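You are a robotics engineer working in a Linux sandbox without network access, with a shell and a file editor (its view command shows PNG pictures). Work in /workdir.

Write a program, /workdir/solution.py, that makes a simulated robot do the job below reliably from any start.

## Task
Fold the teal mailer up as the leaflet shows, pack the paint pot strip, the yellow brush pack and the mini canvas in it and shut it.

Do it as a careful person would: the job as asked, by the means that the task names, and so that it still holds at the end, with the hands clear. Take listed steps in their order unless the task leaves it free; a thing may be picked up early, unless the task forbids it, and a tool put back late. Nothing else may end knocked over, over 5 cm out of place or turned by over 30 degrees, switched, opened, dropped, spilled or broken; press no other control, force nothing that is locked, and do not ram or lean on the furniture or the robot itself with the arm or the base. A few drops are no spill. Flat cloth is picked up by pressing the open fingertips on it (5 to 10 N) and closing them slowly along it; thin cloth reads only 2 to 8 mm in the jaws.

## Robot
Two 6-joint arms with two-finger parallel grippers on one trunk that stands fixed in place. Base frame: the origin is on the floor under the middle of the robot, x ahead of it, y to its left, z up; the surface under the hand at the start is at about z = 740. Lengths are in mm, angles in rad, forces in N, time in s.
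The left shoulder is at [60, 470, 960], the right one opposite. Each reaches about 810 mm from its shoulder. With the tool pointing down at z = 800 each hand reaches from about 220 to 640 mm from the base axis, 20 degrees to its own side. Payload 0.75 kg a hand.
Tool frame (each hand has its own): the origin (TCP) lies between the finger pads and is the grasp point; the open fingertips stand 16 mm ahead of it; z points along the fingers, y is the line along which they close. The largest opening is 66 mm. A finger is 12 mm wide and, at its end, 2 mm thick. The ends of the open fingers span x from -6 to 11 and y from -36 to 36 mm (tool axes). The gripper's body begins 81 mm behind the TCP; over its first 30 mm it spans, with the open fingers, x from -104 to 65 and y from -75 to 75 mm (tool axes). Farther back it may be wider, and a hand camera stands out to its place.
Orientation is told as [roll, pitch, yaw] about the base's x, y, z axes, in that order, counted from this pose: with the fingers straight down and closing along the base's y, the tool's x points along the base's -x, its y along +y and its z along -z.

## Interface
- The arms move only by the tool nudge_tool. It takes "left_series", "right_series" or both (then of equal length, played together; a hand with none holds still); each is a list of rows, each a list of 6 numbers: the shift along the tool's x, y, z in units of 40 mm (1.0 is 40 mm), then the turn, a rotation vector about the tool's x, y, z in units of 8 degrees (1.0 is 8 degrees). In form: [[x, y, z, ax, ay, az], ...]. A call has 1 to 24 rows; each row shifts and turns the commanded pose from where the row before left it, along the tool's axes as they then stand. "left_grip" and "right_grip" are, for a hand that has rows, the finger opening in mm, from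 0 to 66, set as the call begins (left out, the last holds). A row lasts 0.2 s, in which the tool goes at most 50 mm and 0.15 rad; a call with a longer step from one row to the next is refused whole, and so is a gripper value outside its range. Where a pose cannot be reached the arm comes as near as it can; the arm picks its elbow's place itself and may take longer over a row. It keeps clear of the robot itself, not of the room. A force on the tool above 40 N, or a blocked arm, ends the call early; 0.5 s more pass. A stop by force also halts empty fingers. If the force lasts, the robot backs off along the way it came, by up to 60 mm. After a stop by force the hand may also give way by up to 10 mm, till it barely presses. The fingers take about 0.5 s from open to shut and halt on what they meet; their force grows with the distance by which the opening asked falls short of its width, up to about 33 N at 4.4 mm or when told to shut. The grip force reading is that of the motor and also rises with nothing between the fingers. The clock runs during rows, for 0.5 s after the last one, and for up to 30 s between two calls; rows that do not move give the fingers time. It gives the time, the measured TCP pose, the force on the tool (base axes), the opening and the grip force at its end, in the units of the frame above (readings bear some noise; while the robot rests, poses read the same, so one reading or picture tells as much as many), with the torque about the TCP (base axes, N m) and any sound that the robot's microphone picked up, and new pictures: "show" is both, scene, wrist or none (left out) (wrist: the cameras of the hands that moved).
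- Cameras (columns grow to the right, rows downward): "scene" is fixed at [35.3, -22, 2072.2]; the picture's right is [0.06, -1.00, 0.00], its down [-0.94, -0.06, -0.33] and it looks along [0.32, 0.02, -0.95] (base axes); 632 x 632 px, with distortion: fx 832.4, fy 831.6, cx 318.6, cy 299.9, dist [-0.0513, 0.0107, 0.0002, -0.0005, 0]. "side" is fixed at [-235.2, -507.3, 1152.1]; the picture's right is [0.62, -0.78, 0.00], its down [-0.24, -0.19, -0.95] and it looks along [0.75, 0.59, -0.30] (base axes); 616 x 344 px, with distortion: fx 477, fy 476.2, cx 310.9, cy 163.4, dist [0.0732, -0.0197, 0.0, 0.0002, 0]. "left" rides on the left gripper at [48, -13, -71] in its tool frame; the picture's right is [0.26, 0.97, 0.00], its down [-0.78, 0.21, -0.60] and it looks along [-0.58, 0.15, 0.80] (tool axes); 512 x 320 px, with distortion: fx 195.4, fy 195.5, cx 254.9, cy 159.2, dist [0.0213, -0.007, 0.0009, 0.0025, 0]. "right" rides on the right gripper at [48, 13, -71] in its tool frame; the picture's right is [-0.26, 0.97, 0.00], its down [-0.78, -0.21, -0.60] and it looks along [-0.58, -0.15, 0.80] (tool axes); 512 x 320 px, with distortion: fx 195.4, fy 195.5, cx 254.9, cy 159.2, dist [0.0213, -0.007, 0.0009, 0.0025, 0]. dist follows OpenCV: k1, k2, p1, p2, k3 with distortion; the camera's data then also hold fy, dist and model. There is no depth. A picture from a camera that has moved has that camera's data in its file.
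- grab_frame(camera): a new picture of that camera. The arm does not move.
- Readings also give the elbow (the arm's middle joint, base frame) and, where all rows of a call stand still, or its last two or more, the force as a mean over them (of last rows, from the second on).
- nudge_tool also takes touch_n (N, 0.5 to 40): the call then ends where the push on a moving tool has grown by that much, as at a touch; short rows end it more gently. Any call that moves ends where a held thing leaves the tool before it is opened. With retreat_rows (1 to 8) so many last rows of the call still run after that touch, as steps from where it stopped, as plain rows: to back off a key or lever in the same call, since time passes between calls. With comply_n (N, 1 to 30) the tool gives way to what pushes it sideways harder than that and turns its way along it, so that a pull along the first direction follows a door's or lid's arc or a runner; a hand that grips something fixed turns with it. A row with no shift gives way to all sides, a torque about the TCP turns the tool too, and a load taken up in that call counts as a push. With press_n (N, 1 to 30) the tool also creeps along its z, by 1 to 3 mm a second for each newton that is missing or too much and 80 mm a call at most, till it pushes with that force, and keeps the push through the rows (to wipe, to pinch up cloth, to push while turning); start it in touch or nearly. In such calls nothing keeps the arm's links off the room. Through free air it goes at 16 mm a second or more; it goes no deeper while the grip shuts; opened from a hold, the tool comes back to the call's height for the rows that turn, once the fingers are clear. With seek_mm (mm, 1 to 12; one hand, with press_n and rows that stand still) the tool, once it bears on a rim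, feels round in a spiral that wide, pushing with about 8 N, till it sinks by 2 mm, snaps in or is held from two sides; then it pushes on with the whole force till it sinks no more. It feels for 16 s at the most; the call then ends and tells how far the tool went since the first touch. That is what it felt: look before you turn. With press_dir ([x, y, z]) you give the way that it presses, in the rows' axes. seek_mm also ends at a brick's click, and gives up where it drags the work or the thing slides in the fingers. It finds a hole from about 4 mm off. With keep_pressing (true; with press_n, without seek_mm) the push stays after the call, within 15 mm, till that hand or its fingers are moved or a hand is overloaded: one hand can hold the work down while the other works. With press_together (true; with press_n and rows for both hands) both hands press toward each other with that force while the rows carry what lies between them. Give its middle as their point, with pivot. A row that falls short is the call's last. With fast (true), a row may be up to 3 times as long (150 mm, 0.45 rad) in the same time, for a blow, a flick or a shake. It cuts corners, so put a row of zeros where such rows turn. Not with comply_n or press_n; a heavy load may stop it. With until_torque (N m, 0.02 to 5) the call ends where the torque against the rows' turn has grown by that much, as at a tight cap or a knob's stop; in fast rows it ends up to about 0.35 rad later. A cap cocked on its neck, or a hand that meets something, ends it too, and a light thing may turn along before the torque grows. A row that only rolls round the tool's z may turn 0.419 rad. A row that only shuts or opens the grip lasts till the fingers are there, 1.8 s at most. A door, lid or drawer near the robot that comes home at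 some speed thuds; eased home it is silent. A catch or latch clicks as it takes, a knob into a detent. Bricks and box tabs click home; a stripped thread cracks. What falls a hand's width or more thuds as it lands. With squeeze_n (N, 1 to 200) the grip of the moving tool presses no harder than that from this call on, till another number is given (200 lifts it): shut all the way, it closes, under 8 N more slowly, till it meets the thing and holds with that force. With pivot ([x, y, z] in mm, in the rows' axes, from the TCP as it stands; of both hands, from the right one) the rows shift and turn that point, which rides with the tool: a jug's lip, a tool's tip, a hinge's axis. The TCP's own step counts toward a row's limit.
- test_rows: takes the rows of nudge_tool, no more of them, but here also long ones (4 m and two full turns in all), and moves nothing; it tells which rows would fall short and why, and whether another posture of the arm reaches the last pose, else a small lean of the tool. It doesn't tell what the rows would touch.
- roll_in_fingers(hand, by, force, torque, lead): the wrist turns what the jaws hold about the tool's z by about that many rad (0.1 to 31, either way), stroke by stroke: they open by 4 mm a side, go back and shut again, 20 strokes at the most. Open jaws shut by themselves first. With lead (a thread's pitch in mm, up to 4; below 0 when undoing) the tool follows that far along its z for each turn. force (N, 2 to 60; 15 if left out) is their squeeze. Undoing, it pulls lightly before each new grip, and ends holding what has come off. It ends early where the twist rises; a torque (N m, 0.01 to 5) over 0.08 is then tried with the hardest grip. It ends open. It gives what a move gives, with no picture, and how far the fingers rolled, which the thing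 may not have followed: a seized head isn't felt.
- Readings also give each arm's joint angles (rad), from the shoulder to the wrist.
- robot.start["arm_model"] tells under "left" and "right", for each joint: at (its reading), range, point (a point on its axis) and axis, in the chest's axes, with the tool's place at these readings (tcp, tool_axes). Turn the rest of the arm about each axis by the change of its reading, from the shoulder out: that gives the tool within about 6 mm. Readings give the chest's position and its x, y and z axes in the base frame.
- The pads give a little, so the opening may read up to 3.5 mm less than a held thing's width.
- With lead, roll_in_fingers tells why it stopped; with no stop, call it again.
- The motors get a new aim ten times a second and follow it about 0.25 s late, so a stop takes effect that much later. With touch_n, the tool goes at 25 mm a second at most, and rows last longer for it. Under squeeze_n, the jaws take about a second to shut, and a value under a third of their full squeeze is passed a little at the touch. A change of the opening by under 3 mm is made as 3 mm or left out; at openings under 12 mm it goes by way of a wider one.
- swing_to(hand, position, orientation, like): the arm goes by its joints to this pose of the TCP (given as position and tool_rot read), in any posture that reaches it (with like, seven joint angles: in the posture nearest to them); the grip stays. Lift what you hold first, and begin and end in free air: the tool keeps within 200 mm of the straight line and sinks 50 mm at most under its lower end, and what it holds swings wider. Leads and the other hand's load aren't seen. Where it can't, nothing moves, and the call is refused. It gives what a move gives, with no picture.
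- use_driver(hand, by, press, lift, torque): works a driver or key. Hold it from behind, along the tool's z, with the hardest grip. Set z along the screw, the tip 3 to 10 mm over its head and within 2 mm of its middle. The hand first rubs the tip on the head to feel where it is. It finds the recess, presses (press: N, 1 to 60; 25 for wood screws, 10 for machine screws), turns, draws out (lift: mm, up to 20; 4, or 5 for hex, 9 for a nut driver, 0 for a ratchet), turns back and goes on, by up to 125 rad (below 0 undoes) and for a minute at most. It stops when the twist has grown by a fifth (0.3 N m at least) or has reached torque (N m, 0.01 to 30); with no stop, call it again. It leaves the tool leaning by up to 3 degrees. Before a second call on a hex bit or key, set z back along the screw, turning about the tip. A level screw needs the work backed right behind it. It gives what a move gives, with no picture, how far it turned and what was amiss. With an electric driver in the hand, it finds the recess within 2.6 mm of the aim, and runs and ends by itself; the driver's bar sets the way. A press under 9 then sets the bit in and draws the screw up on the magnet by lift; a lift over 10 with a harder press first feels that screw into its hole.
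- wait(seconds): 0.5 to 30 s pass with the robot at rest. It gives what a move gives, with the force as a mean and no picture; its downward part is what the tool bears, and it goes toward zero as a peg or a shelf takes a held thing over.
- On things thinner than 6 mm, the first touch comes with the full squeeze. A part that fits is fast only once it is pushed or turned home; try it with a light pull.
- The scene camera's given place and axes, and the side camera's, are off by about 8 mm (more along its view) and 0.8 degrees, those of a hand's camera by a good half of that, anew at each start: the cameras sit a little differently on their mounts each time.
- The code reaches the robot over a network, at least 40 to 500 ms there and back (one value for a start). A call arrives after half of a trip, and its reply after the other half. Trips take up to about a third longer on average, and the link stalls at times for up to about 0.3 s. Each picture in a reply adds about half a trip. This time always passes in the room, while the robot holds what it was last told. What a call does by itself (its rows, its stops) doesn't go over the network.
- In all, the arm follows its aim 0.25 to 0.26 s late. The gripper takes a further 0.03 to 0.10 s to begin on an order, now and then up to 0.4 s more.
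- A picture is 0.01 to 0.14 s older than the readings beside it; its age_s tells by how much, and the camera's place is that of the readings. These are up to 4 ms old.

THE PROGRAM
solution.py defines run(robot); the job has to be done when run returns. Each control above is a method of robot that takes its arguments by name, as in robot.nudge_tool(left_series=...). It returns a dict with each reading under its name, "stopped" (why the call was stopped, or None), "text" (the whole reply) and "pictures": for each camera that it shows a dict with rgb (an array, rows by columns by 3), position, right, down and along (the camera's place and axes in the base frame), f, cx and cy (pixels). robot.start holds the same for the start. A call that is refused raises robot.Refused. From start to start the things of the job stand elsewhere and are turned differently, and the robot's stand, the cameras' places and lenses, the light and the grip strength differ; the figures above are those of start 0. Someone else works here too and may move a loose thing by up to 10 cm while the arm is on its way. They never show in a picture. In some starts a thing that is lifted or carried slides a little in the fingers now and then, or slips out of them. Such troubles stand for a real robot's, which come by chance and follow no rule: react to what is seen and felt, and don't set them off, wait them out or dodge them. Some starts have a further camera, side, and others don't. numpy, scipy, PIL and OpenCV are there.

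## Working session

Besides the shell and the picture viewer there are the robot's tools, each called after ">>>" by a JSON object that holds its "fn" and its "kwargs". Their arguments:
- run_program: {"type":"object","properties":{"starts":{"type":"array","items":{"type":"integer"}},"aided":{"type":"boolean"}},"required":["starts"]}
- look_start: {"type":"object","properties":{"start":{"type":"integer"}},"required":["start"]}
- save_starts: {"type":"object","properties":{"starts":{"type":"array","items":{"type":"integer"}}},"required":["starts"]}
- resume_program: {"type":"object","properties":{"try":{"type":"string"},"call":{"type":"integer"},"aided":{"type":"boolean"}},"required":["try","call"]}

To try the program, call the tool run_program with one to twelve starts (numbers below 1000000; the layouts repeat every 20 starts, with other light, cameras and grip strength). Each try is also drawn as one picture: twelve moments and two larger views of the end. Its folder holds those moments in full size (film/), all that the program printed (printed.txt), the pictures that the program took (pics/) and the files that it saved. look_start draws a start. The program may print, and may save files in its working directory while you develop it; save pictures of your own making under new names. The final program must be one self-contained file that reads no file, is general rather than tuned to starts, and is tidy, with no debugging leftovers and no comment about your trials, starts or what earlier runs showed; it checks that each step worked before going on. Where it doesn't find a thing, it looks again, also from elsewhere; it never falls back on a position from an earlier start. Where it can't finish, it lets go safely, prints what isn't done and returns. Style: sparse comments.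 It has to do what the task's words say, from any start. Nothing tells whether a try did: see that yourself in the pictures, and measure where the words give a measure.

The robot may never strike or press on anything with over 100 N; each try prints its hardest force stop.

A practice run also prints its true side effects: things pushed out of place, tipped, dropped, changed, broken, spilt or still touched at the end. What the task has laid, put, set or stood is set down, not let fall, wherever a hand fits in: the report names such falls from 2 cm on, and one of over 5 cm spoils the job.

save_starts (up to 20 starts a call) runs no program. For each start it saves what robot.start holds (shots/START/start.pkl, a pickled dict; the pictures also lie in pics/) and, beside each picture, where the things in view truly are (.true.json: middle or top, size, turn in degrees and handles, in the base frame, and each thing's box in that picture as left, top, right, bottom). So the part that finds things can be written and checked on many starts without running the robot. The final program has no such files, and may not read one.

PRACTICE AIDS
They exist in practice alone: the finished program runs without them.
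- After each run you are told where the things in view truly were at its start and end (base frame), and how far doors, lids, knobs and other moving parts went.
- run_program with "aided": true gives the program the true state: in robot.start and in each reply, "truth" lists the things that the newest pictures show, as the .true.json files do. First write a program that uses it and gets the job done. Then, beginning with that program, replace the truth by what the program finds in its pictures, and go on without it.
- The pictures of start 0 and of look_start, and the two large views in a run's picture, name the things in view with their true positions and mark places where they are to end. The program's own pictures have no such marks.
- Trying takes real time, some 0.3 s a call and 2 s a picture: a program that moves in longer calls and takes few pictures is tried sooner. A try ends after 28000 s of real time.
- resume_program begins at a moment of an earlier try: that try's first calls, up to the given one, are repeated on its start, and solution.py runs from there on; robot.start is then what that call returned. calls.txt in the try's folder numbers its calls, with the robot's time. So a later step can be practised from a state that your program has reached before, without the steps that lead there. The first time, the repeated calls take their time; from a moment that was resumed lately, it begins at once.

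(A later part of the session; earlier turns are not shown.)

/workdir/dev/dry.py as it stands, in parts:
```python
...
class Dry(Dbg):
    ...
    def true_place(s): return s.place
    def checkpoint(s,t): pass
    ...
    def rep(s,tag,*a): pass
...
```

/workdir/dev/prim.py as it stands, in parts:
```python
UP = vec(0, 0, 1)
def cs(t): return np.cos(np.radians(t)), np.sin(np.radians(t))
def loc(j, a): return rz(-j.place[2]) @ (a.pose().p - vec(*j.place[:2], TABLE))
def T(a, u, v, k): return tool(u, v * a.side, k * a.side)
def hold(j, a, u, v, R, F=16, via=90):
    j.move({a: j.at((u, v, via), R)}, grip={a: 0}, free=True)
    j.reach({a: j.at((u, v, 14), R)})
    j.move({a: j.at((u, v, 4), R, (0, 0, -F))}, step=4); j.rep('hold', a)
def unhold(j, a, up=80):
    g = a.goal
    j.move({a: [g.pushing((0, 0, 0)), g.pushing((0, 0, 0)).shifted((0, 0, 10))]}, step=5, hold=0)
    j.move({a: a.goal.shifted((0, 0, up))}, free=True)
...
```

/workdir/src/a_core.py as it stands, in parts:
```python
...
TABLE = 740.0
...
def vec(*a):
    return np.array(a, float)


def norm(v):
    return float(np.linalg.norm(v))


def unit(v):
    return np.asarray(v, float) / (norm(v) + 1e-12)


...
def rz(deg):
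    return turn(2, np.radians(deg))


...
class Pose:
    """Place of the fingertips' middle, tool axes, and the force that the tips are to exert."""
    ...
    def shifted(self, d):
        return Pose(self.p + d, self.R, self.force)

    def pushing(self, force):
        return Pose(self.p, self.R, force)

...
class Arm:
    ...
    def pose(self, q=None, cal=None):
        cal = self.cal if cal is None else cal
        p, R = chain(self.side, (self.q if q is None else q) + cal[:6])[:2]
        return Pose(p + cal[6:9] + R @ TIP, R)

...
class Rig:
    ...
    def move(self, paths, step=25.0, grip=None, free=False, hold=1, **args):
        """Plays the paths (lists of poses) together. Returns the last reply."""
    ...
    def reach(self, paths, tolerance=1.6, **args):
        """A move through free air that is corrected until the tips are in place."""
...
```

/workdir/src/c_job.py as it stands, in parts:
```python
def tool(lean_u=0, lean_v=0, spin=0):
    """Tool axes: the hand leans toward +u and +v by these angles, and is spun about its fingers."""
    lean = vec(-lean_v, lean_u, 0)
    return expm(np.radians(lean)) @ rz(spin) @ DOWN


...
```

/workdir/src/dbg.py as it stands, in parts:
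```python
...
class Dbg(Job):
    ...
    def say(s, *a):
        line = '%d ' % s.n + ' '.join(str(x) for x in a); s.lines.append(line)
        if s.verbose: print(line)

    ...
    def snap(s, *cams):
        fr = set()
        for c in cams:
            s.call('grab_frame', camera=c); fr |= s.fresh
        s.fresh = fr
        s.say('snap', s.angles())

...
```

>>> {"fn": "resume_program", "kwargs": {"try": "009_start16", "call": 24, "aided": true}}

```text
start 16: the program ran to its end; ended at 140 s after 30 calls; force stops 0; side effects: kit box is still touched; picture: runs/012_start16/film.png
truly, at the start (base frame, mm): teal mailer middle [350.0, -20.0, 741.0], turned -93.0 degrees; paint pot strip middle [442.0, 382.0, 749.0], turned 10.0 degrees; teal mailer inside top [354.0, -20.0, 743.0], turned -93.0 degrees; yellow brush pack middle [593.0, -249.0, 748.0], turned 50.0 degrees; mini canvas middle [454.0, -358.0, 748.0], turned 92.0 degrees; teal mailer left wall top middle [360.0, 146.0, 741.0], turned to 0.0 degrees (shut 90.0, open 0.0); teal mailer left inner wall middle [362.0, 178.0, 741.0], turned to 0.0 degrees (shut 90.0, open 0.0); teal mailer left outer wall middle [358.0, 113.0, 741.0], turned to 0.0 degrees (shut 90.0, open 0.0); teal mailer left back ear middle [447.0, 102.0, 741.0], turned to 0.0 degrees (shut 90.0, open 0.0); teal mailer left front ear middle [268.0, 112.0, 741.0], turned to -0.0 degrees (shut 90.0, open 0.0); teal mailer left lid wing middle [538.0, 83.0, 741.0], turned to 0.0 degrees (shut 90.0, open 0.0); teal mailer back wall middle [441.0, -25.0, 741.0], turned to -0.0 degrees (shut 90.0, open 0.0); teal mailer right wall top middle [341.0, -185.0, 741.0], turned to 0.0 degrees (shut 90.0, open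 0.0); teal mailer right inner wall middle [339.0, -218.0, 741.0], turned to 0.0 degrees (shut 90.0, open 0.0); teal mailer right outer wall middle [343.0, -153.0, 741.0], turned to 0.0 degrees (shut 90.0, open 0.0); teal mailer right back ear middle [433.0, -152.0, 741.0], turned to 0.0 degrees (shut 90.0, open 0.0)
truly, at the end (base frame, mm): teal mailer middle [357.0, -21.0, 741.0], turned -96.0 degrees; paint pot strip middle [442.0, 382.0, 749.0], turned 10.0 degrees; teal mailer inside top [361.0, -22.0, 743.0], turned -96.0 degrees; yellow brush pack middle [593.0, -249.0, 748.0], turned 50.0 degrees; mini canvas middle [454.0, -358.0, 748.0], turned 92.0 degrees; teal mailer right outer wall middle [344.0, -154.0, 742.0], turned to 0.1 degrees (shut 90.0, open 0.0); teal mailer right front ear middle [255.0, -139.0, 742.0], turned to 0.0 degrees (shut 90.0, open 0.0); teal mailer front wall middle [266.0, -13.0, 742.0], turned to 0.1 degrees (shut 90.0, open 0.0); teal mailer right wall top middle [341.0, -186.0, 742.0], turned to -0.0 degrees (shut 90.0, open 0.0); teal mailer left wall top middle [373.0, 144.0, 742.0], turned to -0.0 degrees (shut 90.0, open 0.0); teal mailer left inner wall middle [376.0, 176.0, 742.0], turned to -0.0 degrees (shut 90.0, open 0.0); teal mailer left back ear middle [458.0, 97.0, 742.0], turned to 0.0 degrees (shut 90.0, open 0.0); teal mailer left outer wall middle [370.0, 111.0, 742.0], turned to 0.2 degrees (shut 90.0, open 0.0); teal mailer right inner wall middle [338.0, -219.0, 742.0], turned to -0.0 degrees (shut 90.0, open 0.0); teal mailer right back ear middle [434.0, -157.0, 742.0], turned to 0.2 degrees (shut 90.0, open 0.0); teal mailer back wall middle [448.0, -30.0, 742.0], turned to -0.0 degrees (shut 90.0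, open 0.0)
truly, parts that move: teal mailer left wall top turns from 90 (shut) to 0 (open) degrees: 0 at the start, 0 to 0 on the way, -0 at the end; teal mailer left inner wall turns from 90 (shut) to 0 (open) degrees: 0 at the start, 0 to 0 on the way, -0 at the end; teal mailer left outer wall turns from 90 (shut) to 0 (open) degrees: 0 at the start, 0 to 0.3 on the way, 0.2 at the end; teal mailer left back ear turns from 90 (shut) to 0 (open) degrees: 0 at the start, 0 to 0 on the way, 0 at the end; teal mailer left front ear turns from 90 (shut) to 0 (open) degrees: -0 at the start, -0 to -0 on the way, -0 at the end; teal mailer left lid wing turns from 90 (shut) to 0 (open) degrees: 0 at the start, -0.1 to 0.7 on the way, -0.1 at the end; teal mailer back wall turns from 90 (shut) to 0 (open) degrees: -0 at the start, -0.1 to -0 on the way, -0 at the end; teal mailer right wall top turns from 90 (shut) to 0 (open) degrees: 0 at the start, 0 to 0 on the way, -0 at the end
27 hold R [133.4 -46.4   6.5] e[-1.6 -1.4  2.5] F[-7 -6 24] w0 | box [-0.2 -0.  -0. ] t0 z1 
32 in L [189.4 129.5   8.3] e[-0.1 -0.4  2.9] F[-5  6  5] w25 | box [0.1 0.1 0. ] t0 z1 
33 lift 30 L [182.3 114.7  30.5] e[-7.1 -8.2 -2.6] F[-1 -1 -2] w24 | box [0.1 0.2 0. ] t0 z1 
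34 lift 75 L [183.8  93.9  46.3] e[-5.6  1.  -9.9] F[-6  6  1] w24 | box [ 0.1  0.2 -0. ] t0 z1 
35 away box [ 0.2  0.2 -0. ] t0 z1 
40 hold R [-31.9 -74.6   3.6] e[-1.9 -4.6 -0.4] F[-5 -7 30] w0 | box [1.9 0.8 0.1] t0 z0 
40 checkpoint wing
46 root L [163.5 118.2   7.9] e[20.5 22.2  4.9] F[-3 12  8] w0 | box [ 6.  -1.2 -2.1] t0 z0 
47 back 20 L [128.8  84.8  29.7] e[-9.3 -9.2 -1.2] F[ 5 -3 -4] w0 | box [ 6.2 -1.5 -2.3] t0 z0 
48 back 40 L [119.8  88.4  54.7] e[-4.1 -5.6 -0.6] F[ 4 -2 -4] w0 | box [ 6.4 -1.4 -2.2] t0 z0 
49 back 60 L [97.8 89.7 72.7] e[-4.5 -4.3 -0.9] F[ 6 -3 -3] w0 | box [ 6.4 -1.4 -2.3] t0 z0 
50 back 80 L [70.9 88.7 82.7] e[-4.8 -5.3 -0.6] F[ 4 -3 -3] w0 | box [ 6.4 -1.2 -2.2] t0 z0 
51 back 95 L [50.4 89.5 83.6] e[-4.  -4.5 -0.5] F[ 5 -2 -3] w0 | box [ 6.4 -1.1 -2.3] t0 z0 
52 snap box [ 6.4 -1.1 -2.3] t0 z0 
54 snap box [ 6.5 -1.  -2.3] t0 z0 
54 checkpoint b1
```

```bash
cd /workdir; ls runs/012_start16/pics | tail -22; cat runs/012_start16/calls.txt | sed -n 24,36p | cut -c1-200; python3 - <<'EOF'
import pickle,numpy as np
np.set_printoptions(precision=2,suppress=True,linewidth=200)
L=pickle.load(open('runs/012_start16/log.pkl','rb'))
for r in L[:12]:
    l=r['left']; print(r['n'],r['t'],np.degrees(l['q']),np.degrees(l['cmd']-l['q']),l['way'],l['felt'])
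EOF
```

```text
036_scene.json
036_scene.png
044_left.json
044_left.png
061_left.json
061_left.png
067_left.json
067_left.png
068_left.json
068_left.png
069_left.json
069_left.png
070_left.json
070_left.png
072_left.json
072_left.png
073_scene.json
073_scene.png
075_scene.json
075_scene.png
24 77.1 s grab_frame
25 81.7 s nudge_tool
26 83.4 s nudge_tool
27 85.2 s nudge_tool
28 89.4 s nudge_tool
29 91.3 s nudge_tool
30 92.7 s nudge_tool
31 94.4 s nudge_tool
32 96.2 s nudge_tool
33 98.1 s nudge_tool
34 100.3 s nudge_tool
35 102.6 s nudge_tool
36 104.6 s nudge_tool
25 81.7 [ 77.67 -11.31 110.85  -3.34  79.64   5.05] [ 0.2  -1.19 -0.6   0.12  0.02 -0.01] [ 1. -1. -1. -1.  1.  1.] [ 0.7 -0.1 -1.7]
26 83.4 [ 77.7  -11.36 110.84  -3.35  79.59   5.09] [ 0.17 -1.14 -0.59  0.13  0.08 -0.04] [ 1. -1. -1. -1.  1.  1.] [ 1.  -0.5 -2.1]
27 85.2 [ 77.73 -11.34 110.74  -3.35  79.67   5.11] [ 0.14 -1.16 -0.5   0.13  0.   -0.07] [ 1. -1. -1. -1.  1.  1.] [ 1.3 -0.5 -1.5]
28 89.4 [34.18 28.9  82.94 10.04 45.19 21.28] [-0.26 -0.32 -1.48  0.14 -0.04  0.24] [-1.  1. -1.  1. -1.  1.] [-4.2  2.3  0.6]
29 91.3 [36.89 45.67 71.38  1.21 39.56 28.4 ] [ 0.28 -0.34 -1.28 -0.01 -0.59  0.32] [ 1.  1. -1. -1. -1.  1.] [-5.6  4.5  1.5]
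30 92.7 [36.97 50.33 71.53  1.21 34.61 27.99] [ 0.2  -0.54 -0.18  0.48 -0.53 -0.67] [ 1.  1.  1.  1. -1. -1.] [-1.   0.1  2.1]
31 94.4 [36.92 50.79 71.42  1.88 34.11 27.78] [ 0.32  0.11 -1.05 -0.06 -0.64  0.33] [ 1.  1. -1.  1. -1.  1.] [-10.8   9.   11. ]
32 96.2 [37.69 51.5  69.96  0.9  34.77 29.36] [ 1.38 -0.15 -1.38  0.59 -0.37 -0.19] [ 1.  1. -1. -1.  1.  1.] [-5.   6.2  4.8]
33 98.1 [39.09 49.71 68.68  1.11 38.   29.75] [ 0.45 -2.03 -1.39 -0.4   0.16  0.75] [ 1. -1. -1. -1.  1.  1.] [-0.7 -0.6 -2.4]
34 100.3 [41.04 51.57 61.3  -1.35 44.45 34.02] [ 0.37 -0.42 -1.4   0.03  0.13  0.43] [ 1.  1. -1. -1.  1.  1.] [-5.8  6.3  1. ]
35 102.6 [38.42 46.14 66.79 -0.08 43.27 30.97] [-0.3  -2.36  0.01  0.21 -0.45 -0.67] [-1. -1.  1.  1. -1. -1.] [ 7.1 -5.6 -1.6]
36 104.6 [38.39 46.09 66.83 -0.06 43.28 30.93] [-0.27 -2.31 -0.02  0.19 -0.47 -0.63] [-1. -1.  1.  1. -1. -1.] [ 5.  -5.5 -2.4]
```

View /workdir/runs/012_start16/film.png

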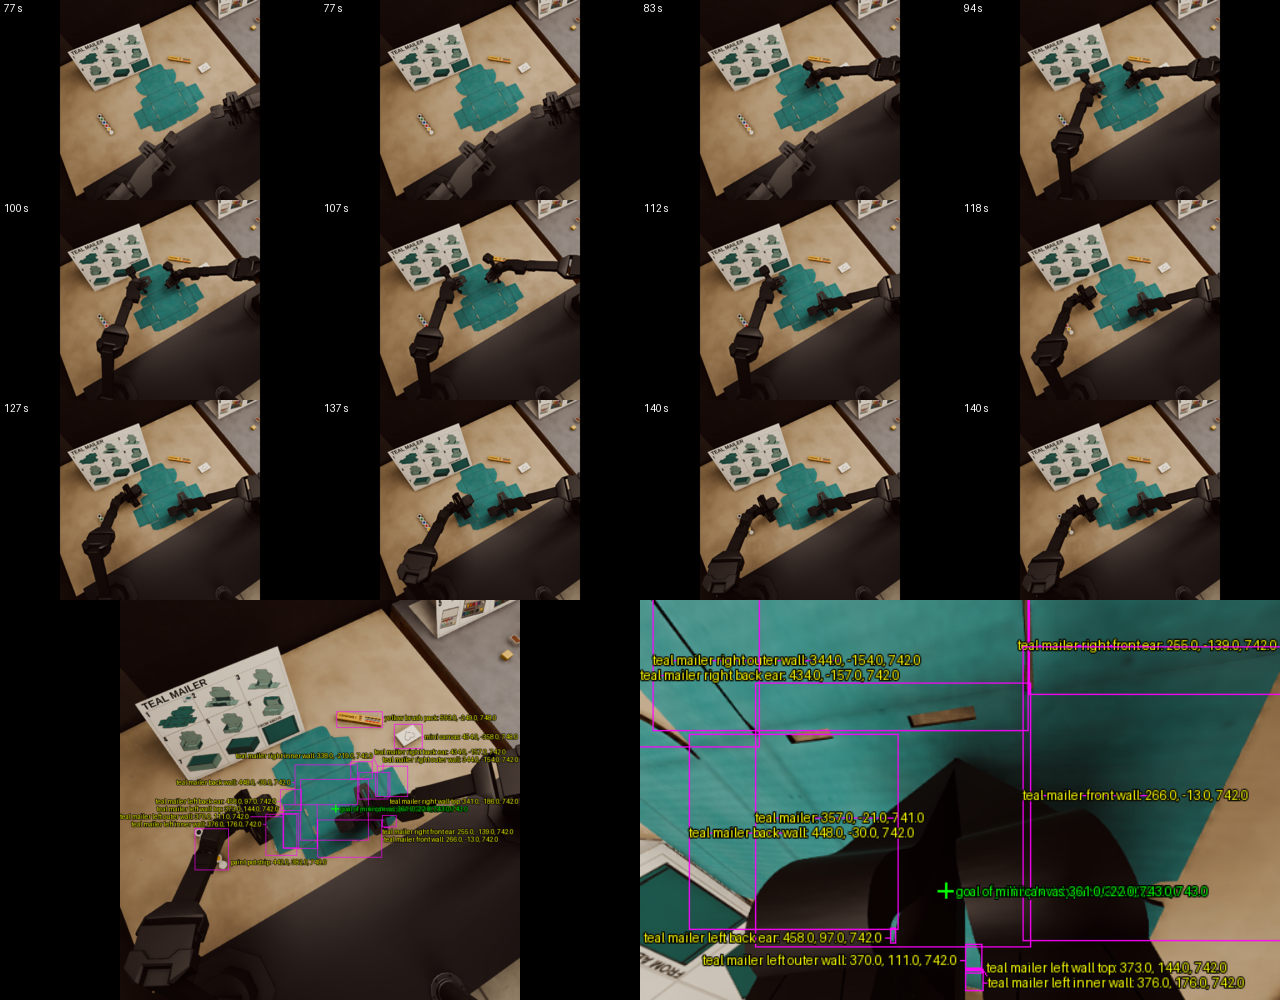

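```bash
cd /workdir; cat >> dev/prim.py <<'EOF'
def slide(j, to, u, lean, F=6):
    P = lambda a, z, f=0: j.at((u, 85 * a.side, z), T(a, lean, 15, 0), (0, 0, -f))
    j.move({a: P(a, 70) for a in j.arms}, grip={a: 0 for a in j.arms}, free=True)
    j.reach({a: P(a, 13) for a in j.arms})
    j.move({a: P(a, 4, F) for a in j.arms}, step=4); j.rep('down', *j.arms)
    at = {a: loc(j, a) for a in j.arms}
    Q = lambda a, z, f, d=0: j.at(at[a] + UP * z, T(a, lean, 15, 0), UP * -f + d)
    start = j.place.copy(); to = vec(*to); paths = {a: [] for a in j.arms}
    n = int(max(norm(to[:2] - start[:2]), 2 * abs(to[2] - start[2])) / 10) + 2
    for k in range(1, n + 1):
        j.place = start + (to - start) * k / n
        for a in j.arms: paths[a].append(Q(a, 0, F))
    j.move(paths, step=10); j.rep('slid', *j.arms)
    for a in j.arms: a.goal = Pose(a.goal.p, a.goal.R, a.goal.force)
    j.move({a: [Q(a, 0, 0), Q(a, 10, 0)] for a in j.arms}, step=5, hold=0)
    j.move({a: Q(a, 80, 0) for a in j.arms}, free=True, show='wrist'); j.rep('up', *j.arms)
    j.place = j.true_place()
def lift(j, a, hinge, out, L, stops, R, w=24, F=8, step=6):
    hinge, out = vec(*hinge), vec(*out, 0)
    off = -R[:, 1] * np.sign(R[:, 1] @ out) * w / 2
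    rad = lambda th: -(out * cs(th)[0] + UP * cs(th)[1])
    edge = lambda th, r=L: hinge - r * rad(th)
    e = edge(0) + off
    j.move({a: j.at(e + out * 7 + UP * 50, R)}, grip={a: w}, free=True)
    j.reach({a: j.at(e + out * 7 + UP * 8, R)}, show='wrist')
    j.move({a: j.at(e + out * 6 - UP, R, (0, 0, -2))}, step=3); j.rep('table', a)
    e[2] = loc(j, a)[2]
    j.move({a: [j.at(e + out * 3, R, -UP * .5), j.at(e, R, rad(0) * F - UP * .5)]}, step=2, hold=2); j.rep('in', a)
    d = loc(j, a) - edge(0) - off
    t0 = 0
    for t1 in stops:
        j.move({a: [j.at(edge(t) + off + d, R, rad(t) * np.interp(t, [0, 20, 50], [F, F, 4])) for t in np.linspace(t0, t1, max(1, int((t1 - t0) / step)) + 1)[1:]]}, step=30, hold=0)
        j.rep('lift %d' % t1, a); t0 = t1
    j.move({a: [j.at(edge(t1, L + 12) + off, R), j.at(edge(t1, L + 12) + off + out * 25 + UP * 10, R)]}, step=6); j.rep('away')
EOF
cat > dev/x6.py <<'EOF'
def experiment(j):
    L, R = j.arms
    slide(j, (320, 0, 0), 60, -10)
    j.move({R: j.at((120, -100, 100), T(R, -10, 25, -20)), L: j.at((150, 185, 120), T(L, 0, 15, 0))}, free=True)
    hold(j, R, 175, -55, T(R, -15, 25, -20), 18)
    lift(j, L, (190, 92, 1.35), (0, 1), 49.5, [6, 30, 75], T(L, 0, 10, 0))
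    unhold(j, R)
    j.place = j.true_place()
    hold(j, R, -20, -70, T(R, -10, 0, -90), 22)
    j.checkpoint('wing')
    Rf = T(L, -10, 45, -90)
    j.move({L: j.at((143, 150, 60), Rf)}, grip={L: 0}, free=True)
    j.reach({L: j.at((143, 135, 8), Rf)}, show='wrist')
    j.move({L: [j.at((143, 125, 5), Rf, (0, 0, 0)), j.at((143, 96, 5), Rf, (0, -3, 0))]}, step=4); j.rep('root', L)
    for t1 in (20, 40, 60, 80, 95):
        j.move({L: [j.at((61.5 + 81.5 * cs(t)[0] + 3 * cs(t)[1] * 0, 94, 3 + 81.5 * cs(t)[1]), Rf, (0, -3, 0)) for t in np.arange(t1 - 15, t1 + 1, 5)]}, step=10, show='wrist'); j.rep('back %d' % t1, L)
    j.snap('scene')
    j.move({L: L.goal.pushing((0, 0, 0)).shifted((20, 70, 20))}, step=8); j.snap('scene')
    j.checkpoint('b1')
EOF
dev/mk x6 runs/009_start16/state_cal.txt; python3 dev/dry.py
```

```text
done (350, -20, -3) 34
```

>>> {"fn": "resume_program", "kwargs": {"try": "009_start16", "call": 24, "aided": true}}

```text
start 16: the program ran to its end; ended at 153 s after 40 calls; force stops 0; side effects: kit box is still touched; picture: runs/013_start16/film.png
truly, at the start (base frame, mm): teal mailer middle [350.0, -20.0, 741.0], turned -93.0 degrees; paint pot strip middle [442.0, 382.0, 749.0], turned 10.0 degrees; teal mailer inside top [354.0, -20.0, 743.0], turned -93.0 degrees; yellow brush pack middle [593.0, -249.0, 748.0], turned 50.0 degrees; mini canvas middle [454.0, -358.0, 748.0], turned 92.0 degrees; teal mailer left wall top middle [360.0, 146.0, 741.0], turned to 0.0 degrees (shut 90.0, open 0.0); teal mailer left inner wall middle [362.0, 178.0, 741.0], turned to 0.0 degrees (shut 90.0, open 0.0); teal mailer left outer wall middle [358.0, 113.0, 741.0], turned to 0.0 degrees (shut 90.0, open 0.0); teal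 mailer left back ear middle [447.0, 102.0, 741.0], turned to 0.0 degrees (shut 90.0, open 0.0); teal mailer left front ear middle [268.0, 112.0, 741.0], turned to -0.0 degrees (shut 90.0, open 0.0); teal mailer left lid wing middle [538.0, 83.0, 741.0], turned to 0.0 degrees (shut 90.0, open 0.0); teal mailer back wall middle [441.0, -25.0, 741.0], turned to -0.0 degrees (shut 90.0, open 0.0); teal mailer right wall top middle [341.0, -185.0, 741.0], turned to 0.0 degrees (shut 90.0, open 0.0); teal mailer right inner wall middle [339.0, -218.0, 741.0], turned to 0.0 degrees (shut 90.0, open 0.0); teal mailer right outer wall middle [343.0, -153.0, 741.0], turned to 0.0 degrees (shut 90.0, open 0.0); teal mailer right back ear middle [433.0, -152.0, 741.0], turned to 0.0 degrees (shut 90.0, open 0.0)
truly, at the end (base frame, mm): teal mailer middle [337.0, -9.0, 741.0], turned -95.0 degrees; paint pot strip middle [442.0, 382.0, 749.0], turned 10.0 degrees; teal mailer inside top [341.0, -9.0, 743.0], turned -95.0 degrees; yellow brush pack middle [593.0, -249.0, 748.0], turned 50.0 degrees; mini canvas middle [454.0, -358.0, 748.0], turned 92.0 degrees; teal mailer right outer wall middle [327.0, -141.0, 742.0], turned to 0.1 degrees (shut 90.0, open 0.0); teal mailer right front ear middle [238.0, -129.0, 742.0], turned to 0.0 degrees (shut 90.0, open 0.0); teal mailer front wall middle [247.0, -2.0, 742.0], turned to 0.1 degrees (shut 90.0, open 0.0); teal mailer right wall top middle [324.0, -174.0, 742.0], turned to -0.0 degrees (shut 90.0, open 0.0); teal mailer left wall top middle [350.0, 156.0, 742.0], turned to -0.0 degrees (shut 90.0, open 0.0); teal mailer left inner wall middle [353.0, 189.0, 742.0], turned to -0.0 degrees (shut 90.0, open 0.0); teal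 mailer left back ear middle [437.0, 111.0, 742.0], turned to 0.0 degrees (shut 90.0, open 0.0); teal mailer right back ear middle [416.0, -143.0, 742.0], turned to 0.1 degrees (shut 90.0, open 0.0); teal mailer right inner wall middle [321.0, -206.0, 742.0], turned to -0.0 degrees (shut 90.0, open 0.0); teal mailer left outer wall middle [348.0, 124.0, 742.0], turned to 0.1 degrees (shut 90.0, open 0.0); teal mailer back wall middle [428.0, -16.0, 742.0], turned to 0.0 degrees (shut 90.0, open 0.0)
truly, parts that move: teal mailer left wall top turns from 90 (shut) to 0 (open) degrees: 0 at the start, 0 to 0 on the way, -0 at the end; teal mailer left inner wall turns from 90 (shut) to 0 (open) degrees: 0 at the start, 0 to 0 on the way, -0 at the end; teal mailer left outer wall turns from 90 (shut) to 0 (open) degrees: 0 at the start, 0 to 0.2 on the way, 0.1 at the end; teal mailer left back ear turns from 90 (shut) to 0 (open) degrees: 0 at the start, 0 to 0 on the way, 0 at the end; teal mailer left front ear turns from 90 (shut) to 0 (open) degrees: -0 at the start, -0 to -0 on the way, 0 at the end; teal mailer left lid wing turns from 90 (shut) to 0 (open) degrees: 0 at the start, -0.1 to 0 on the way, -0.1 at the end; teal mailer back wall turns from 90 (shut) to 0 (open) degrees: -0 at the start, -0.1 to -0 on the way, 0 at the end; teal mailer right wall top turns from 90 (shut) to 0 (open) degrees: 0 at the start, 0 to 0 on the way, -0 at the end
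30 down L [59.6 86.7  6.2] e[-0.4  1.7  2.2] F[-1  3 16] w0 | R [ 57.5 -86.3   4.6] e[-2.5 -1.3  0.6] F[-1 -2 12] w0 | box [-0.1  0.  -0. ] t0 z0 
31 slid L [62.3 89.4  5.6] e[ 2.7  2.6 -0.6] F[ 5 -4  1] w0 | R [ 62.  -91.2   4.7] e[ 4.5 -5.   0.1] F[4 0 3] w0 | box [13.1 -6.1 -1.5] t0 z0 
33 up L [57.9 86.1 85.6] e[-1.7 -0.6 -0.7] F[ 1  0 -3] w0 | R [ 55.3 -86.4  82.9] e[-2.2 -0.2 -1.7] F[ 1  1 -3] w0 | box [13.  -6.6 -1.4] t0 z1 
37 hold R [174.1 -56.8   6.9] e[-0.9 -1.8  2.9] F[-6 -7 27] w0 | box [-0.   0.  -0.1] t0 z1 
40 table L [190.9 134.9   5.2] e[ 0.9 -0.7  2.7] F[-3  1  6] w24 | box [ 0.1 -0.  -0.1] t0 z1 
41 in L [181.3 109.2   9.4] e[ -8.7 -20.5   4.2] F[-7  5  2] w24 | box [ 0.1  0.1 -0.1] t0 z1 
42 lift 6 L [170.4  90.9  16.3] e[-10.9 -18.    1.7] F[-5  4  1] w24 | box [ 0.1  0.1 -0. ] t0 z1 
43 lift 30 L [171.8  90.5  30.6] e[ -9.5 -12.   -3.5] F[-7  5  1] w24 | box [ 0.1  0.2 -0. ] t0 z1 
44 lift 75 L [178.1  73.8  49.6] e[-3.2  1.3 -7.5] F[-9  7  0] w24 | box [ 0.1  0.2 -0. ] t0 z1 
45 away box [ 0.1  0.2 -0. ] t0 z1 
51 hold R [-23.7 -73.4   3.6] e[-3.7 -3.4 -0.4] F[-4 -5 32] w0 | box [-0.1 -0.   0. ] t0 z0 
51 checkpoint wing
56 root L [161.9 115.2   8.6] e[18.9 19.2  3.6] F[-2 12  6] w0 | box [ 4.5 -1.9 -2.6] t0 z0 
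57 back 20 L [132.8  86.9  31.5] e[-5.3 -7.1  0.6] F[ 3 -3 -4] w0 | box [ 4.5 -1.9 -2.6] t0 z0 
58 back 40 L [120.4  89.8  56.4] e[-3.5 -4.2  1. ] F[ 4 -2 -4] w0 | box [ 4.7 -1.9 -2.7] t0 z0 
59 back 60 L [97.8 89.4 74.4] e[-4.4 -4.6  0.8] F[ 5 -3 -3] w0 | box [ 4.7 -1.9 -2.7] t0 z0 
60 back 80 L [73.4 91.1 84.2] e[-2.2 -2.9  0.9] F[ 4 -2 -3] w0 | box [ 4.8 -1.8 -2.7] t0 z0 
61 back 95 L [52.1 90.1 85.4] e[-2.3 -3.9  1.2] F[ 5 -3 -2] w0 | box [ 4.8 -1.7 -2.7] t0 z0 
62 snap box [ 4.8 -1.7 -2.7] t0 z0 
64 snap box [ 4.9 -1.7 -2.6] t0 z0 
64 checkpoint b1
```

```bash
cd /workdir; cat > dev/x7.py <<'EOF'
def trylift(j, a, name, hinge, out, L, lean, F, D, w=24, to=12):
    hinge, out = vec(*hinge), vec(*out, 0)
    R = tool(lean * out[0], lean * out[1], 0 if abs(out[1]) > .5 else -90 * a.side)
    off = -R[:, 1] * np.sign(R[:, 1] @ out) * w / 2
    rad = lambda th: -(out * cs(th)[0] + UP * cs(th)[1])
    edge = lambda th, r=L: hinge - r * rad(th)
    e = edge(0) + off
    j.reach({a: [j.at(e + out * 7 + UP * 25, R), j.at(e + out * 7 + UP * 8, R)]}, grip={a: w}, tolerance=2.5)
    j.move({a: j.at(e + out * 6, R, (0, 0, -D))}, step=3); p0 = loc(j, a) - e
    e[2] = loc(j, a)[2]
    j.move({a: [j.at(e + out * 3, R, -UP * D), j.at(e, R, rad(0) * F - UP * D)]}, step=2, hold=2); p1 = loc(j, a) - e
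    d = loc(j, a) - edge(0) - off
    P = lambda t, f=0: j.at(edge(t) + off + d, R, rad(t) * F - UP * f)
    j.move({a: [P(0, D / 2), P(0), P(to / 3), P(to * 2 / 3), P(to)]}, step=30, hold=1)
    p2 = loc(j, a) - d - off - hinge
    j.say(name, 'lean', lean, 'F', F, 'D', D, 'z0 %.1f in %.1f dz %.1f tip %.1f flap %.1f' % (p0[2], p1 @ out, p1[2], np.degrees(np.arctan2(p2[2], p2 @ out)), j.T[name]['now']))
    j.move({a: [P(to).pushing((0, 0, 0)), j.at(edge(to, L + 14) + off, R)]}, step=6, hold=0)
    j.place = j.true_place()
def experiment(j):
    L, R = j.arms
    for F, to in ((12, (320, 0, 0)), (20, (340, 30, 10)), (12, (340, -20, -10)), (20, (320, 0, 0)), (12, (320, 0, 0))):
        slide(j, to, 60, -10, F)
    j.move({R: j.at((120, -100, 100), T(R, -10, 25, -20)), L: j.at((150, 185, 120), T(L, 0, 15, 0))}, free=True)
    j.checkpoint('A')
    hold(j, R, 175, -55, T(R, -15, 25, -20), 18)
    j.move({L: j.at((190, 140, 50), T(L, 0, 15, 0))}, free=True, show='wrist')
    for lean in (0, 10, 20):
        for F, D in ((6, 3), (10, 3), (10, 6), (14, 6)):
            trylift(j, L, 'left lid wing', (190, 92, 1.35), (0, 1), 49.5, lean, F, D)
EOF
dev/mk x7 runs/009_start16/state_cal.txt; python3 dev/dry.py 2>&1 | tail -5
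```

```text
    try: experiment(j); print('done',pl,j.n)
         ~~~~~~~~~~^^^
  File "<string>", line 752, in experiment
  File "<string>", line 739, in trylift
KeyError: 'left lid wing'
```

>>> {"fn": "resume_program", "kwargs": {"try": "009_start16", "call": 24, "aided": true}}

```text
start 16: the program ran to its end; ended at 264 s after 105 calls; force stops 0; side effects: kit box lid is still touched; picture: runs/014_start16/film.png
truly, at the start (base frame, mm): teal mailer middle [350.0, -20.0, 741.0], turned -93.0 degrees; paint pot strip middle [442.0, 382.0, 749.0], turned 10.0 degrees; teal mailer inside top [354.0, -20.0, 743.0], turned -93.0 degrees; yellow brush pack middle [593.0, -249.0, 748.0], turned 50.0 degrees; mini canvas middle [454.0, -358.0, 748.0], turned 92.0 degrees; teal mailer left wall top middle [360.0, 146.0, 741.0], turned to 0.0 degrees (shut 90.0, open 0.0); teal mailer left inner wall middle [362.0, 178.0, 741.0], turned to 0.0 degrees (shut 90.0, open 0.0); teal mailer left outer wall middle [358.0, 113.0, 741.0], turned to 0.0 degrees (shut 90.0, open 0.0); teal mailer left back ear middle [447.0, 102.0, 741.0], turned to 0.0 degrees (shut 90.0, open 0.0); teal mailer left front ear middle [268.0, 112.0, 741.0], turned to -0.0 degrees (shut 90.0, open 0.0); teal mailer left lid wing middle [538.0, 83.0, 741.0], turned to 0.0 degrees (shut 90.0, open 0.0); teal mailer back wall middle [441.0, -25.0, 741.0], turned to -0.0 degrees (shut 90.0, open 0.0); teal mailer right wall top middle [341.0, -185.0, 741.0], turned to 0.0 degrees (shut 90.0, open 0.0); teal mailer right inner wall middle [339.0, -218.0, 741.0], turned to 0.0 degrees (shut 90.0, open 0.0); teal mailer right outer wall middle [343.0, -153.0, 741.0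], turned to 0.0 degrees (shut 90.0, open 0.0); teal mailer right back ear middle [433.0, -152.0, 741.0], turned to 0.0 degrees (shut 90.0, open 0.0)
truly, at the end (base frame, mm): teal mailer middle [327.0, -3.0, 742.0], turned -90.0 degrees; paint pot strip middle [442.0, 382.0, 749.0], turned 10.0 degrees; teal mailer inside top [331.0, -3.0, 743.0], turned -90.0 degrees; yellow brush pack middle [593.0, -249.0, 748.0], turned 50.0 degrees; mini canvas middle [454.0, -358.0, 748.0], turned 92.0 degrees; teal mailer left lid wing middle [510.0, 109.0, 741.0], turned to 0.0 degrees (shut 90.0, open 0.0); teal mailer right lid wing middle [508.0, -118.0, 742.0], turned to 0.6 degrees (shut 90.0, open 0.0); teal mailer lid middle [508.0, -4.0, 741.0], turned to 0.1 degrees (shut 90.0, open 0.0); teal mailer back wall middle [419.0, -4.0, 741.0], turned to -0.1 degrees (shut 90.0, open 0.0); teal mailer right back ear middle [416.0, -131.0, 742.0], turned to 0.3 degrees (shut 90.0, open 0.0); teal mailer left back ear middle [418.0, 124.0, 742.0], turned to 0.1 degrees (shut 90.0, open 0.0); teal mailer tuck flap middle [594.0, -5.0, 742.0], turned to 0.2 degrees (shut 90.0, open 0.0); teal mailer right outer wall middle [326.0, -136.0, 742.0], turned to 0.0 degrees (shut 90.0, open 0.0); teal mailer left outer wall middle [328.0, 130.0, 742.0], turned to 0.0 degrees (shut 90.0, open 0.0); teal mailer left wall top middle [329.0, 163.0, 742.0], turned to -0.1 degrees (shut 90.0, open 0.0); teal mailer right wall top middle [326.0, -169.0, 742.0], turned to -0.0 degrees (shut 90.0, open 0.0)
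truly, parts that move: teal mailer left wall top turns from 90 (shut) to 0 (open) degrees: 0 at the start, -0.1 to 0 on the way, -0.1 at the end; teal mailer left inner wall turns from 90 (shut) to 0 (open) degrees: 0 at the start, 0 to 0 on the way, -0 at the end; teal mailer left outer wall turns from 90 (shut) to 0 (open) degrees: 0 at the start, 0 to 0.6 on the way, 0 at the end; teal mailer left back ear turns from 90 (shut) to 0 (open) degrees: 0 at the start, 0 to 0.1 on the way, 0.1 at the end; teal mailer left front ear turns from 90 (shut) to 0 (open) degrees: -0 at the start, -0 to -0 on the way, 0 at the end; teal mailer left lid wing turns from 90 (shut) to 0 (open) degrees: 0 at the start, -0.1 to 9.6 on the way, 0 at the end; teal mailer back wall turns from 90 (shut) to 0 (open) degrees: -0 at the start, -0.1 to 0.1 on the way, -0.1 at the end; teal mailer right wall top turns from 90 (shut) to 0 (open) degrees: 0 at the start, -0.1 to 0 on the way, -0 at the end
e[-2.8 -8.1 -0.2] F[-12 -11  27] w0 | box [-1.7 -9.3 -1.6] t0 z0 
37 up L [59.5 87.3 86.9] e[ 0.4 -0.6  0.9] F[ 0  1 -3] w0 | R [ 57.9 -90.2  83.7] e[-0.6 -1.5 -1.1] F[ 0  0 -3] w0 | box [ 0.6 -8.2 -1.2] t0 z1 
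40 down L [58.9 87.3  5.8] e[-1.1  2.3  1.8] F[-4  5 22] w0 | R [ 58.  -87.2   4.7] e[-2.  -2.2  0.7] F[-5 -5 20] w0 | box [0. 0. 0.] t0 z0 
41 slid L [60.5 95.   6.2] e[1.6 7.8 0.4] F[-8 10 20] w0 | R [ 57.7 -85.3   1.8] e[-0.3  1.9 -3. ] F[5 7 3] w0 | box [9.5 7.4 6.6] t0 z1 
43 up L [57.5 84.3 86. ] e[-1.4 -2.9  0.1] F[ 1  1 -3] w0 | R [ 55.9 -85.9  82.1] e[-2.1  1.2 -2.6] F[ 0  0 -3] w0 | box [10.3  7.5  6.2] t0 z0 
49 down L [58.6 88.5  5.9] e[-1.4  3.5  1.9] F[-5  7 32] w0 | R [ 58.9 -88.    4.7] e[-1.1 -3.   0.7] F[-4 -6 31] w0 | box [ 0.  -0.1 -0. ] t0 z0 
50 slid L [61.4 89.5  5. ] e[ 2.8  1.  -0.8] F[ 6 -6 10] w0 | R [ 71.  -98.9   4.9] e[ 12.1 -10.9   0.2] F[ 7  1 11] w0 | box [14.7 -8.2 -0.3] t0 z0 
52 up L [58.3 89.4 86.3] e[-0.2  1.   0.4] F[ 0 -1 -4] w0 | R [ 57.6 -85.3  85.5] e[-1.3  2.6  0.8] F[ 1 -1 -3] w0 | box [13.9 -8.  -0.5] t0 z1 
55 down L [59.  86.   5.9] e[-1.   1.   1.9] F[-6  5 23] w0 | R [ 57.8 -88.1   4.4] e[-2.2 -3.1  0.4] F[-3 -5 18] w0 | box [0. 0. 0.] t0 z0 
56 slid L [62.  85.2  6.4] e[ 3.  -0.8  0.4] F[ 5 -5  6] w0 | R [ 64.1 -94.1   5. ] e[ 6.3 -6.   0.6] F[4 2 5] w0 | box [ 6.8 -5.1  0.4] t0 z0 
58 up L [58.8 85.6 86. ] e[-0.2 -0.4  0. ] F[ 0  0 -3] w0 | R [ 57.5 -88.5  85.4] e[-0.3 -0.5  1. ] F[ 0  0 -3] w0 | box [ 6.4 -4.5  0.5] t0 z0 
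59 checkpoint A
63 hold R [173.6 -56.7   6.6] e[-1.4 -1.7  2.6] F[-8 -8 28] w0 | box [ 0.1  0.2 -0. ] t0 z1 
69 left lid wing lean 0 F 6 D 3 z0 3.7 in -11.1 dz 0.2 tip 18.5 flap 0.0
74 left lid wing lean 0 F 10 D 3 z0 3.9 in -24.7 dz 0.8 tip 28.3 flap 0.0
81 left lid wing lean 0 F 10 D 6 z0 3.7 in -14.4 dz 0.7 tip 33.3 flap 0.0
87 left lid wing lean 0 F 14 D 6 z0 3.8 in -30.5 dz 0.7 tip 49.6 flap 0.0
93 left lid wing lean 10 F 6 D 3 z0 1.2 in -1.0 dz 0.2 tip 9.1 flap 9.1
98 left lid wing lean 10 F 10 D 3 z0 1.3 in -1.5 dz 0.3 tip 7.7 flap 8.0
103 left lid wing lean 10 F 10 D 6 z0 1.2 in -1.5 dz 0.2 tip 7.8 flap 7.9
108 left lid wing lean 10 F 14 D 6 z0 1.3 in -1.5 dz 0.4 tip 8.5 flap 8.5
113 left lid wing lean 20 F 6 D 3 z0 1.6 in -0.4 dz 0.4 tip 9.5 flap 9.6
118 left lid wing lean 20 F 10 D 3 z0 1.8 in -1.3 dz 0.3 tip 6.6 flap 6.5
123 left lid wing lean 20 F 10 D 6 z0 1.4 in 4.6 dz 0.3 tip 26.9 flap 0.2
128 left lid wing lean 20 F 14 D 6 z0 1.5 in -1.5 dz 2.8 tip 43.5 flap 0.0
```

```bash
cd /workdir; head -16 runs/014_start16/lines.txt | cut -c1-200
```

```text
28 down L [59.5 87.2  6. ] e[-0.5  2.2  2. ] F[-4  6 21] w0 | R [ 58.7 -87.5   4.7] e[-1.3 -2.5  0.7] F[-4 -5 19] w0 | box [-0.1  0.  -0. ] t0 z0 
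29 slid L [61.6 90.1  6. ] e[2.1 2.9 0.1] F[ 5 -4  6] w0 | R [ 67.3 -96.9   4.8] e[ 8.6 -9.4  0.2] F[4 0 6] w0 | box [11.4 -7.3  0.1] t0 z0 
31 up L [58.9 87.9 85.6] e[-0.6  0.7 -0.4] F[ 1  0 -2] w0 | R [ 55.6 -87.2  83.3] e[-3.   0.3 -1.3] F[ 0 -1 -3] w0 | box [10.1 -5.9 -0.1] t0 z0 
34 down L [59.1 87.9  6. ] e[-0.9  2.9  2. ] F[-5  5 30] w0 | R [ 58.5 -88.7   4.8] e[-1.5 -3.7  0.8] F[-4 -8 29] w0 | box [0. 0. 0.] t0 z0 
35 slid L [54.3 84.2  6. ] e[-4.8 -3.7 -0. ] F[-1 -5 12] w0 | R [ 55.6 -96.7   4.6] e[-2.8 -8.1 -0.2] F[-12 -11  27] w0 | box [-1.7 -9.3 -1.6] t0 z0 
37 up L [59.5 87.3 86.9] e[ 0.4 -0.6  0.9] F[ 0  1 -3] w0 | R [ 57.9 -90.2  83.7] e[-0.6 -1.5 -1.1] F[ 0  0 -3] w0 | box [ 0.6 -8.2 -1.2] t0 z1 
40 down L [58.9 87.3  5.8] e[-1.1  2.3  1.8] F[-4  5 22] w0 | R [ 58.  -87.2   4.7] e[-2.  -2.2  0.7] F[-5 -5 20] w0 | box [0. 0. 0.] t0 z0 
41 slid L [60.5 95.   6.2] e[1.6 7.8 0.4] F[-8 10 20] w0 | R [ 57.7 -85.3   1.8] e[-0.3  1.9 -3. ] F[5 7 3] w0 | box [9.5 7.4 6.6] t0 z1 
43 up L [57.5 84.3 86. ] e[-1.4 -2.9  0.1] F[ 1  1 -3] w0 | R [ 55.9 -85.9  82.1] e[-2.1  1.2 -2.6] F[ 0  0 -3] w0 | box [10.3  7.5  6.2] t0 z0 
49 down L [58.6 88.5  5.9] e[-1.4  3.5  1.9] F[-5  7 32] w0 | R [ 58.9 -88.    4.7] e[-1.1 -3.   0.7] F[-4 -6 31] w0 | box [ 0.  -0.1 -0. ] t0 z0 
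50 slid L [61.4 89.5  5. ] e[ 2.8  1.  -0.8] F[ 6 -6 10] w0 | R [ 71.  -98.9   4.9] e[ 12.1 -10.9   0.2] F[ 7  1 11] w0 | box [14.7 -8.2 -0.3] t0 z0 
52 up L [58.3 89.4 86.3] e[-0.2  1.   0.4] F[ 0 -1 -4] w0 | R [ 57.6 -85.3  85.5] e[-1.3  2.6  0.8] F[ 1 -1 -3] w0 | box [13.9 -8.  -0.5] t0 z1 
55 down L [59.  86.   5.9] e[-1.   1.   1.9] F[-6  5 23] w0 | R [ 57.8 -88.1   4.4] e[-2.2 -3.1  0.4] F[-3 -5 18] w0 | box [0. 0. 0.] t0 z0 
56 slid L [62.  85.2  6.4] e[ 3.  -0.8  0.4] F[ 5 -5  6] w0 | R [ 64.1 -94.1   5. ] e[ 6.3 -6.   0.6] F[4 2 5] w0 | box [ 6.8 -5.1  0.4] t0 z0 
58 up L [58.8 85.6 86. ] e[-0.2 -0.4  0. ] F[ 0  0 -3] w0 | R [ 57.5 -88.5  85.4] e[-0.3 -0.5  1. ] F[ 0  0 -3] w0 | box [ 6.4 -4.5  0.5] t0 z0 
59 checkpoint A
```

```bash
cd /workdir; cat > dev/prim.py <<'EOF'
UP = vec(0, 0, 1)
def cs(t): return np.cos(np.radians(t)), np.sin(np.radians(t))
def loc(j, a): return rz(-j.place[2]) @ (a.pose().p - vec(*j.place[:2], TABLE))
def T(a, u, v, k): return tool(u, v * a.side, k * a.side)
def hold(j, a, u, v, R, F=16, via=90):
    j.move({a: j.at((u, v, via), R)}, grip={a: 0}, free=True)
    j.reach({a: j.at((u, v, 14), R)})
    j.move({a: j.at((u, v, 4), R, (0, 0, -F))}, step=4); j.rep('hold', a)
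def unhold(j, a, up=80):
    g = a.goal
    j.move({a: [g.pushing((0, 0, 0)), g.pushing((0, 0, 0)).shifted((0, 0, 10))]}, step=5, hold=0)
    j.move({a: a.goal.shifted((0, 0, up))}, free=True)
def slide(j, to, u, lean, F=9):
    P = lambda a, z, f=0: j.at((u, 80 * a.side, z), T(a, lean, 18, 0), (0, 0, -f))
    j.move({a: P(a, 70) for a in j.arms}, grip={a: 0 for a in j.arms}, free=True)
    j.reach({a: P(a, 13) for a in j.arms})
    j.move({a: P(a, 4, F) for a in j.arms}, step=4)
    at = {a: loc(j, a) for a in j.arms}
    Q = lambda a, z, f: j.at(at[a] + UP * z, T(a, lean, 18, 0), UP * -f)
    start = j.place.copy(); to = vec(*to); paths = {a: [] for a in j.arms}
    n = int(max(norm(to[:2] - start[:2]), 2 * abs(to[2] - start[2])) / 10) + 2
    for k in range(1, n + 1):
        j.place = start + (to - start) * k / n
        for a in j.arms:
            q = Q(a, 0, F); paths[a].append(q.pushing(q.force + unit(q.p - (paths[a][-1] if paths[a] else a.pose()).p) * vec(1, 1, 0) * .45 * F))
    j.move(paths, step=10); j.rep('slid', *j.arms)
    j.move({a: [Q(a, 0, 0), Q(a, 10, 0)] for a in j.arms}, step=5, hold=0)
    j.move({a: Q(a, 80, 0) for a in j.arms}, free=True, show='wrist'); j.rep('up')
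    j.place = j.true_place()
def lift(j, a, hinge, out, L, stops, w=36, F=8, D=3, step=6, lean=10, leave=True):
    hinge, out = vec(*hinge), vec(*out, 0)
    R = tool(lean * out[0], lean * out[1], 0 if abs(out[1]) > .5 else -90 * a.side)
    off = -R[:, 1] * np.sign(R[:, 1] @ out) * w / 2
    rad = lambda th: -(out * cs(th)[0] + UP * cs(th)[1])
    edge = lambda th, r=L: hinge - r * rad(th)
    e = edge(0) + off
    j.move({a: j.at(e + out * 7 + UP * 50, R)}, grip={a: w}, free=True)
    j.reach({a: j.at(e + out * 7 + UP * 8, R)}, show='wrist', tolerance=2.5)
    j.move({a: j.at(e + out * 6, R, (0, 0, -D))}, step=3)
    e[2] = loc(j, a)[2]
    j.move({a: [j.at(e + out * 3, R, -UP * D), j.at(e, R, rad(0) * F - UP * D)]}, step=2, hold=2); j.rep('in', a)
    d = loc(j, a) - edge(0) - off
    P = lambda t, r=L, f=1: j.at(edge(t, r) + off + d, R, rad(t) * f * np.interp(t, [0, 20, 50], [F, F, 4]))
    t0 = 0
    for t1 in stops:
        j.move({a: [P(t) for t in np.linspace(t0, t1, max(1, int((t1 - t0) / step)) + 1)[0 if t0 == 0 else 1:]]}, step=30, hold=0)
        j.rep('lift %d' % t1, a); t0 = t1
    if leave:
        j.move({a: [P(t1, L, 0), P(t1, L + 12, 0), P(t1, L + 12, 0).shifted(rz(j.place[2]) @ (out * 25 + UP * 10))]}, step=6); j.rep('away')
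EOF
cat > dev/x6.py <<'EOF'
def experiment(j):
    L, R = j.arms
    hold(j, R, 175, -55, T(R, -15, 25, -20), 18)
    lift(j, L, (190, 92, 1.35), (0, 1), 49.5, [12, 75])
    unhold(j, R)
    j.place = j.true_place()
    hold(j, R, -20, -70, T(R, -10, 0, -90), 22)
    j.checkpoint('wing')
    Rf = T(L, -10, 45, -90)
    j.move({L: j.at((143, 150, 60), Rf)}, grip={L: 0}, free=True)
    j.reach({L: j.at((143, 135, 8), Rf)}, show='wrist')
    j.move({L: [j.at((143, 125, 5), Rf, (0, 0, 0)), j.at((143, 96, 5), Rf, (0, -3, 0))]}, step=4); j.rep('root', L)
    for t1 in (20, 40, 60, 80, 95):
        j.move({L: [j.at((61.5 + 81.5 * cs(t)[0] + 3 * cs(t)[1] * 0, 94, 3 + 81.5 * cs(t)[1]), Rf, (0, -3, 0)) for t in np.arange(t1 - 15, t1 + 1, 5)]}, step=10, show='wrist'); j.rep('back %d' % t1, L)
    j.snap('scene')
    j.move({L: L.goal.pushing((0, 0, 0)).shifted((20, 70, 20))}, step=8); j.snap('scene')
    j.checkpoint('b1')
EOF
dev/mk x6 runs/014_start16/state_A.txt; python3 dev/dry.py "[(320,0,0)]"
```

```text
done (320, 0, 0) 26
```

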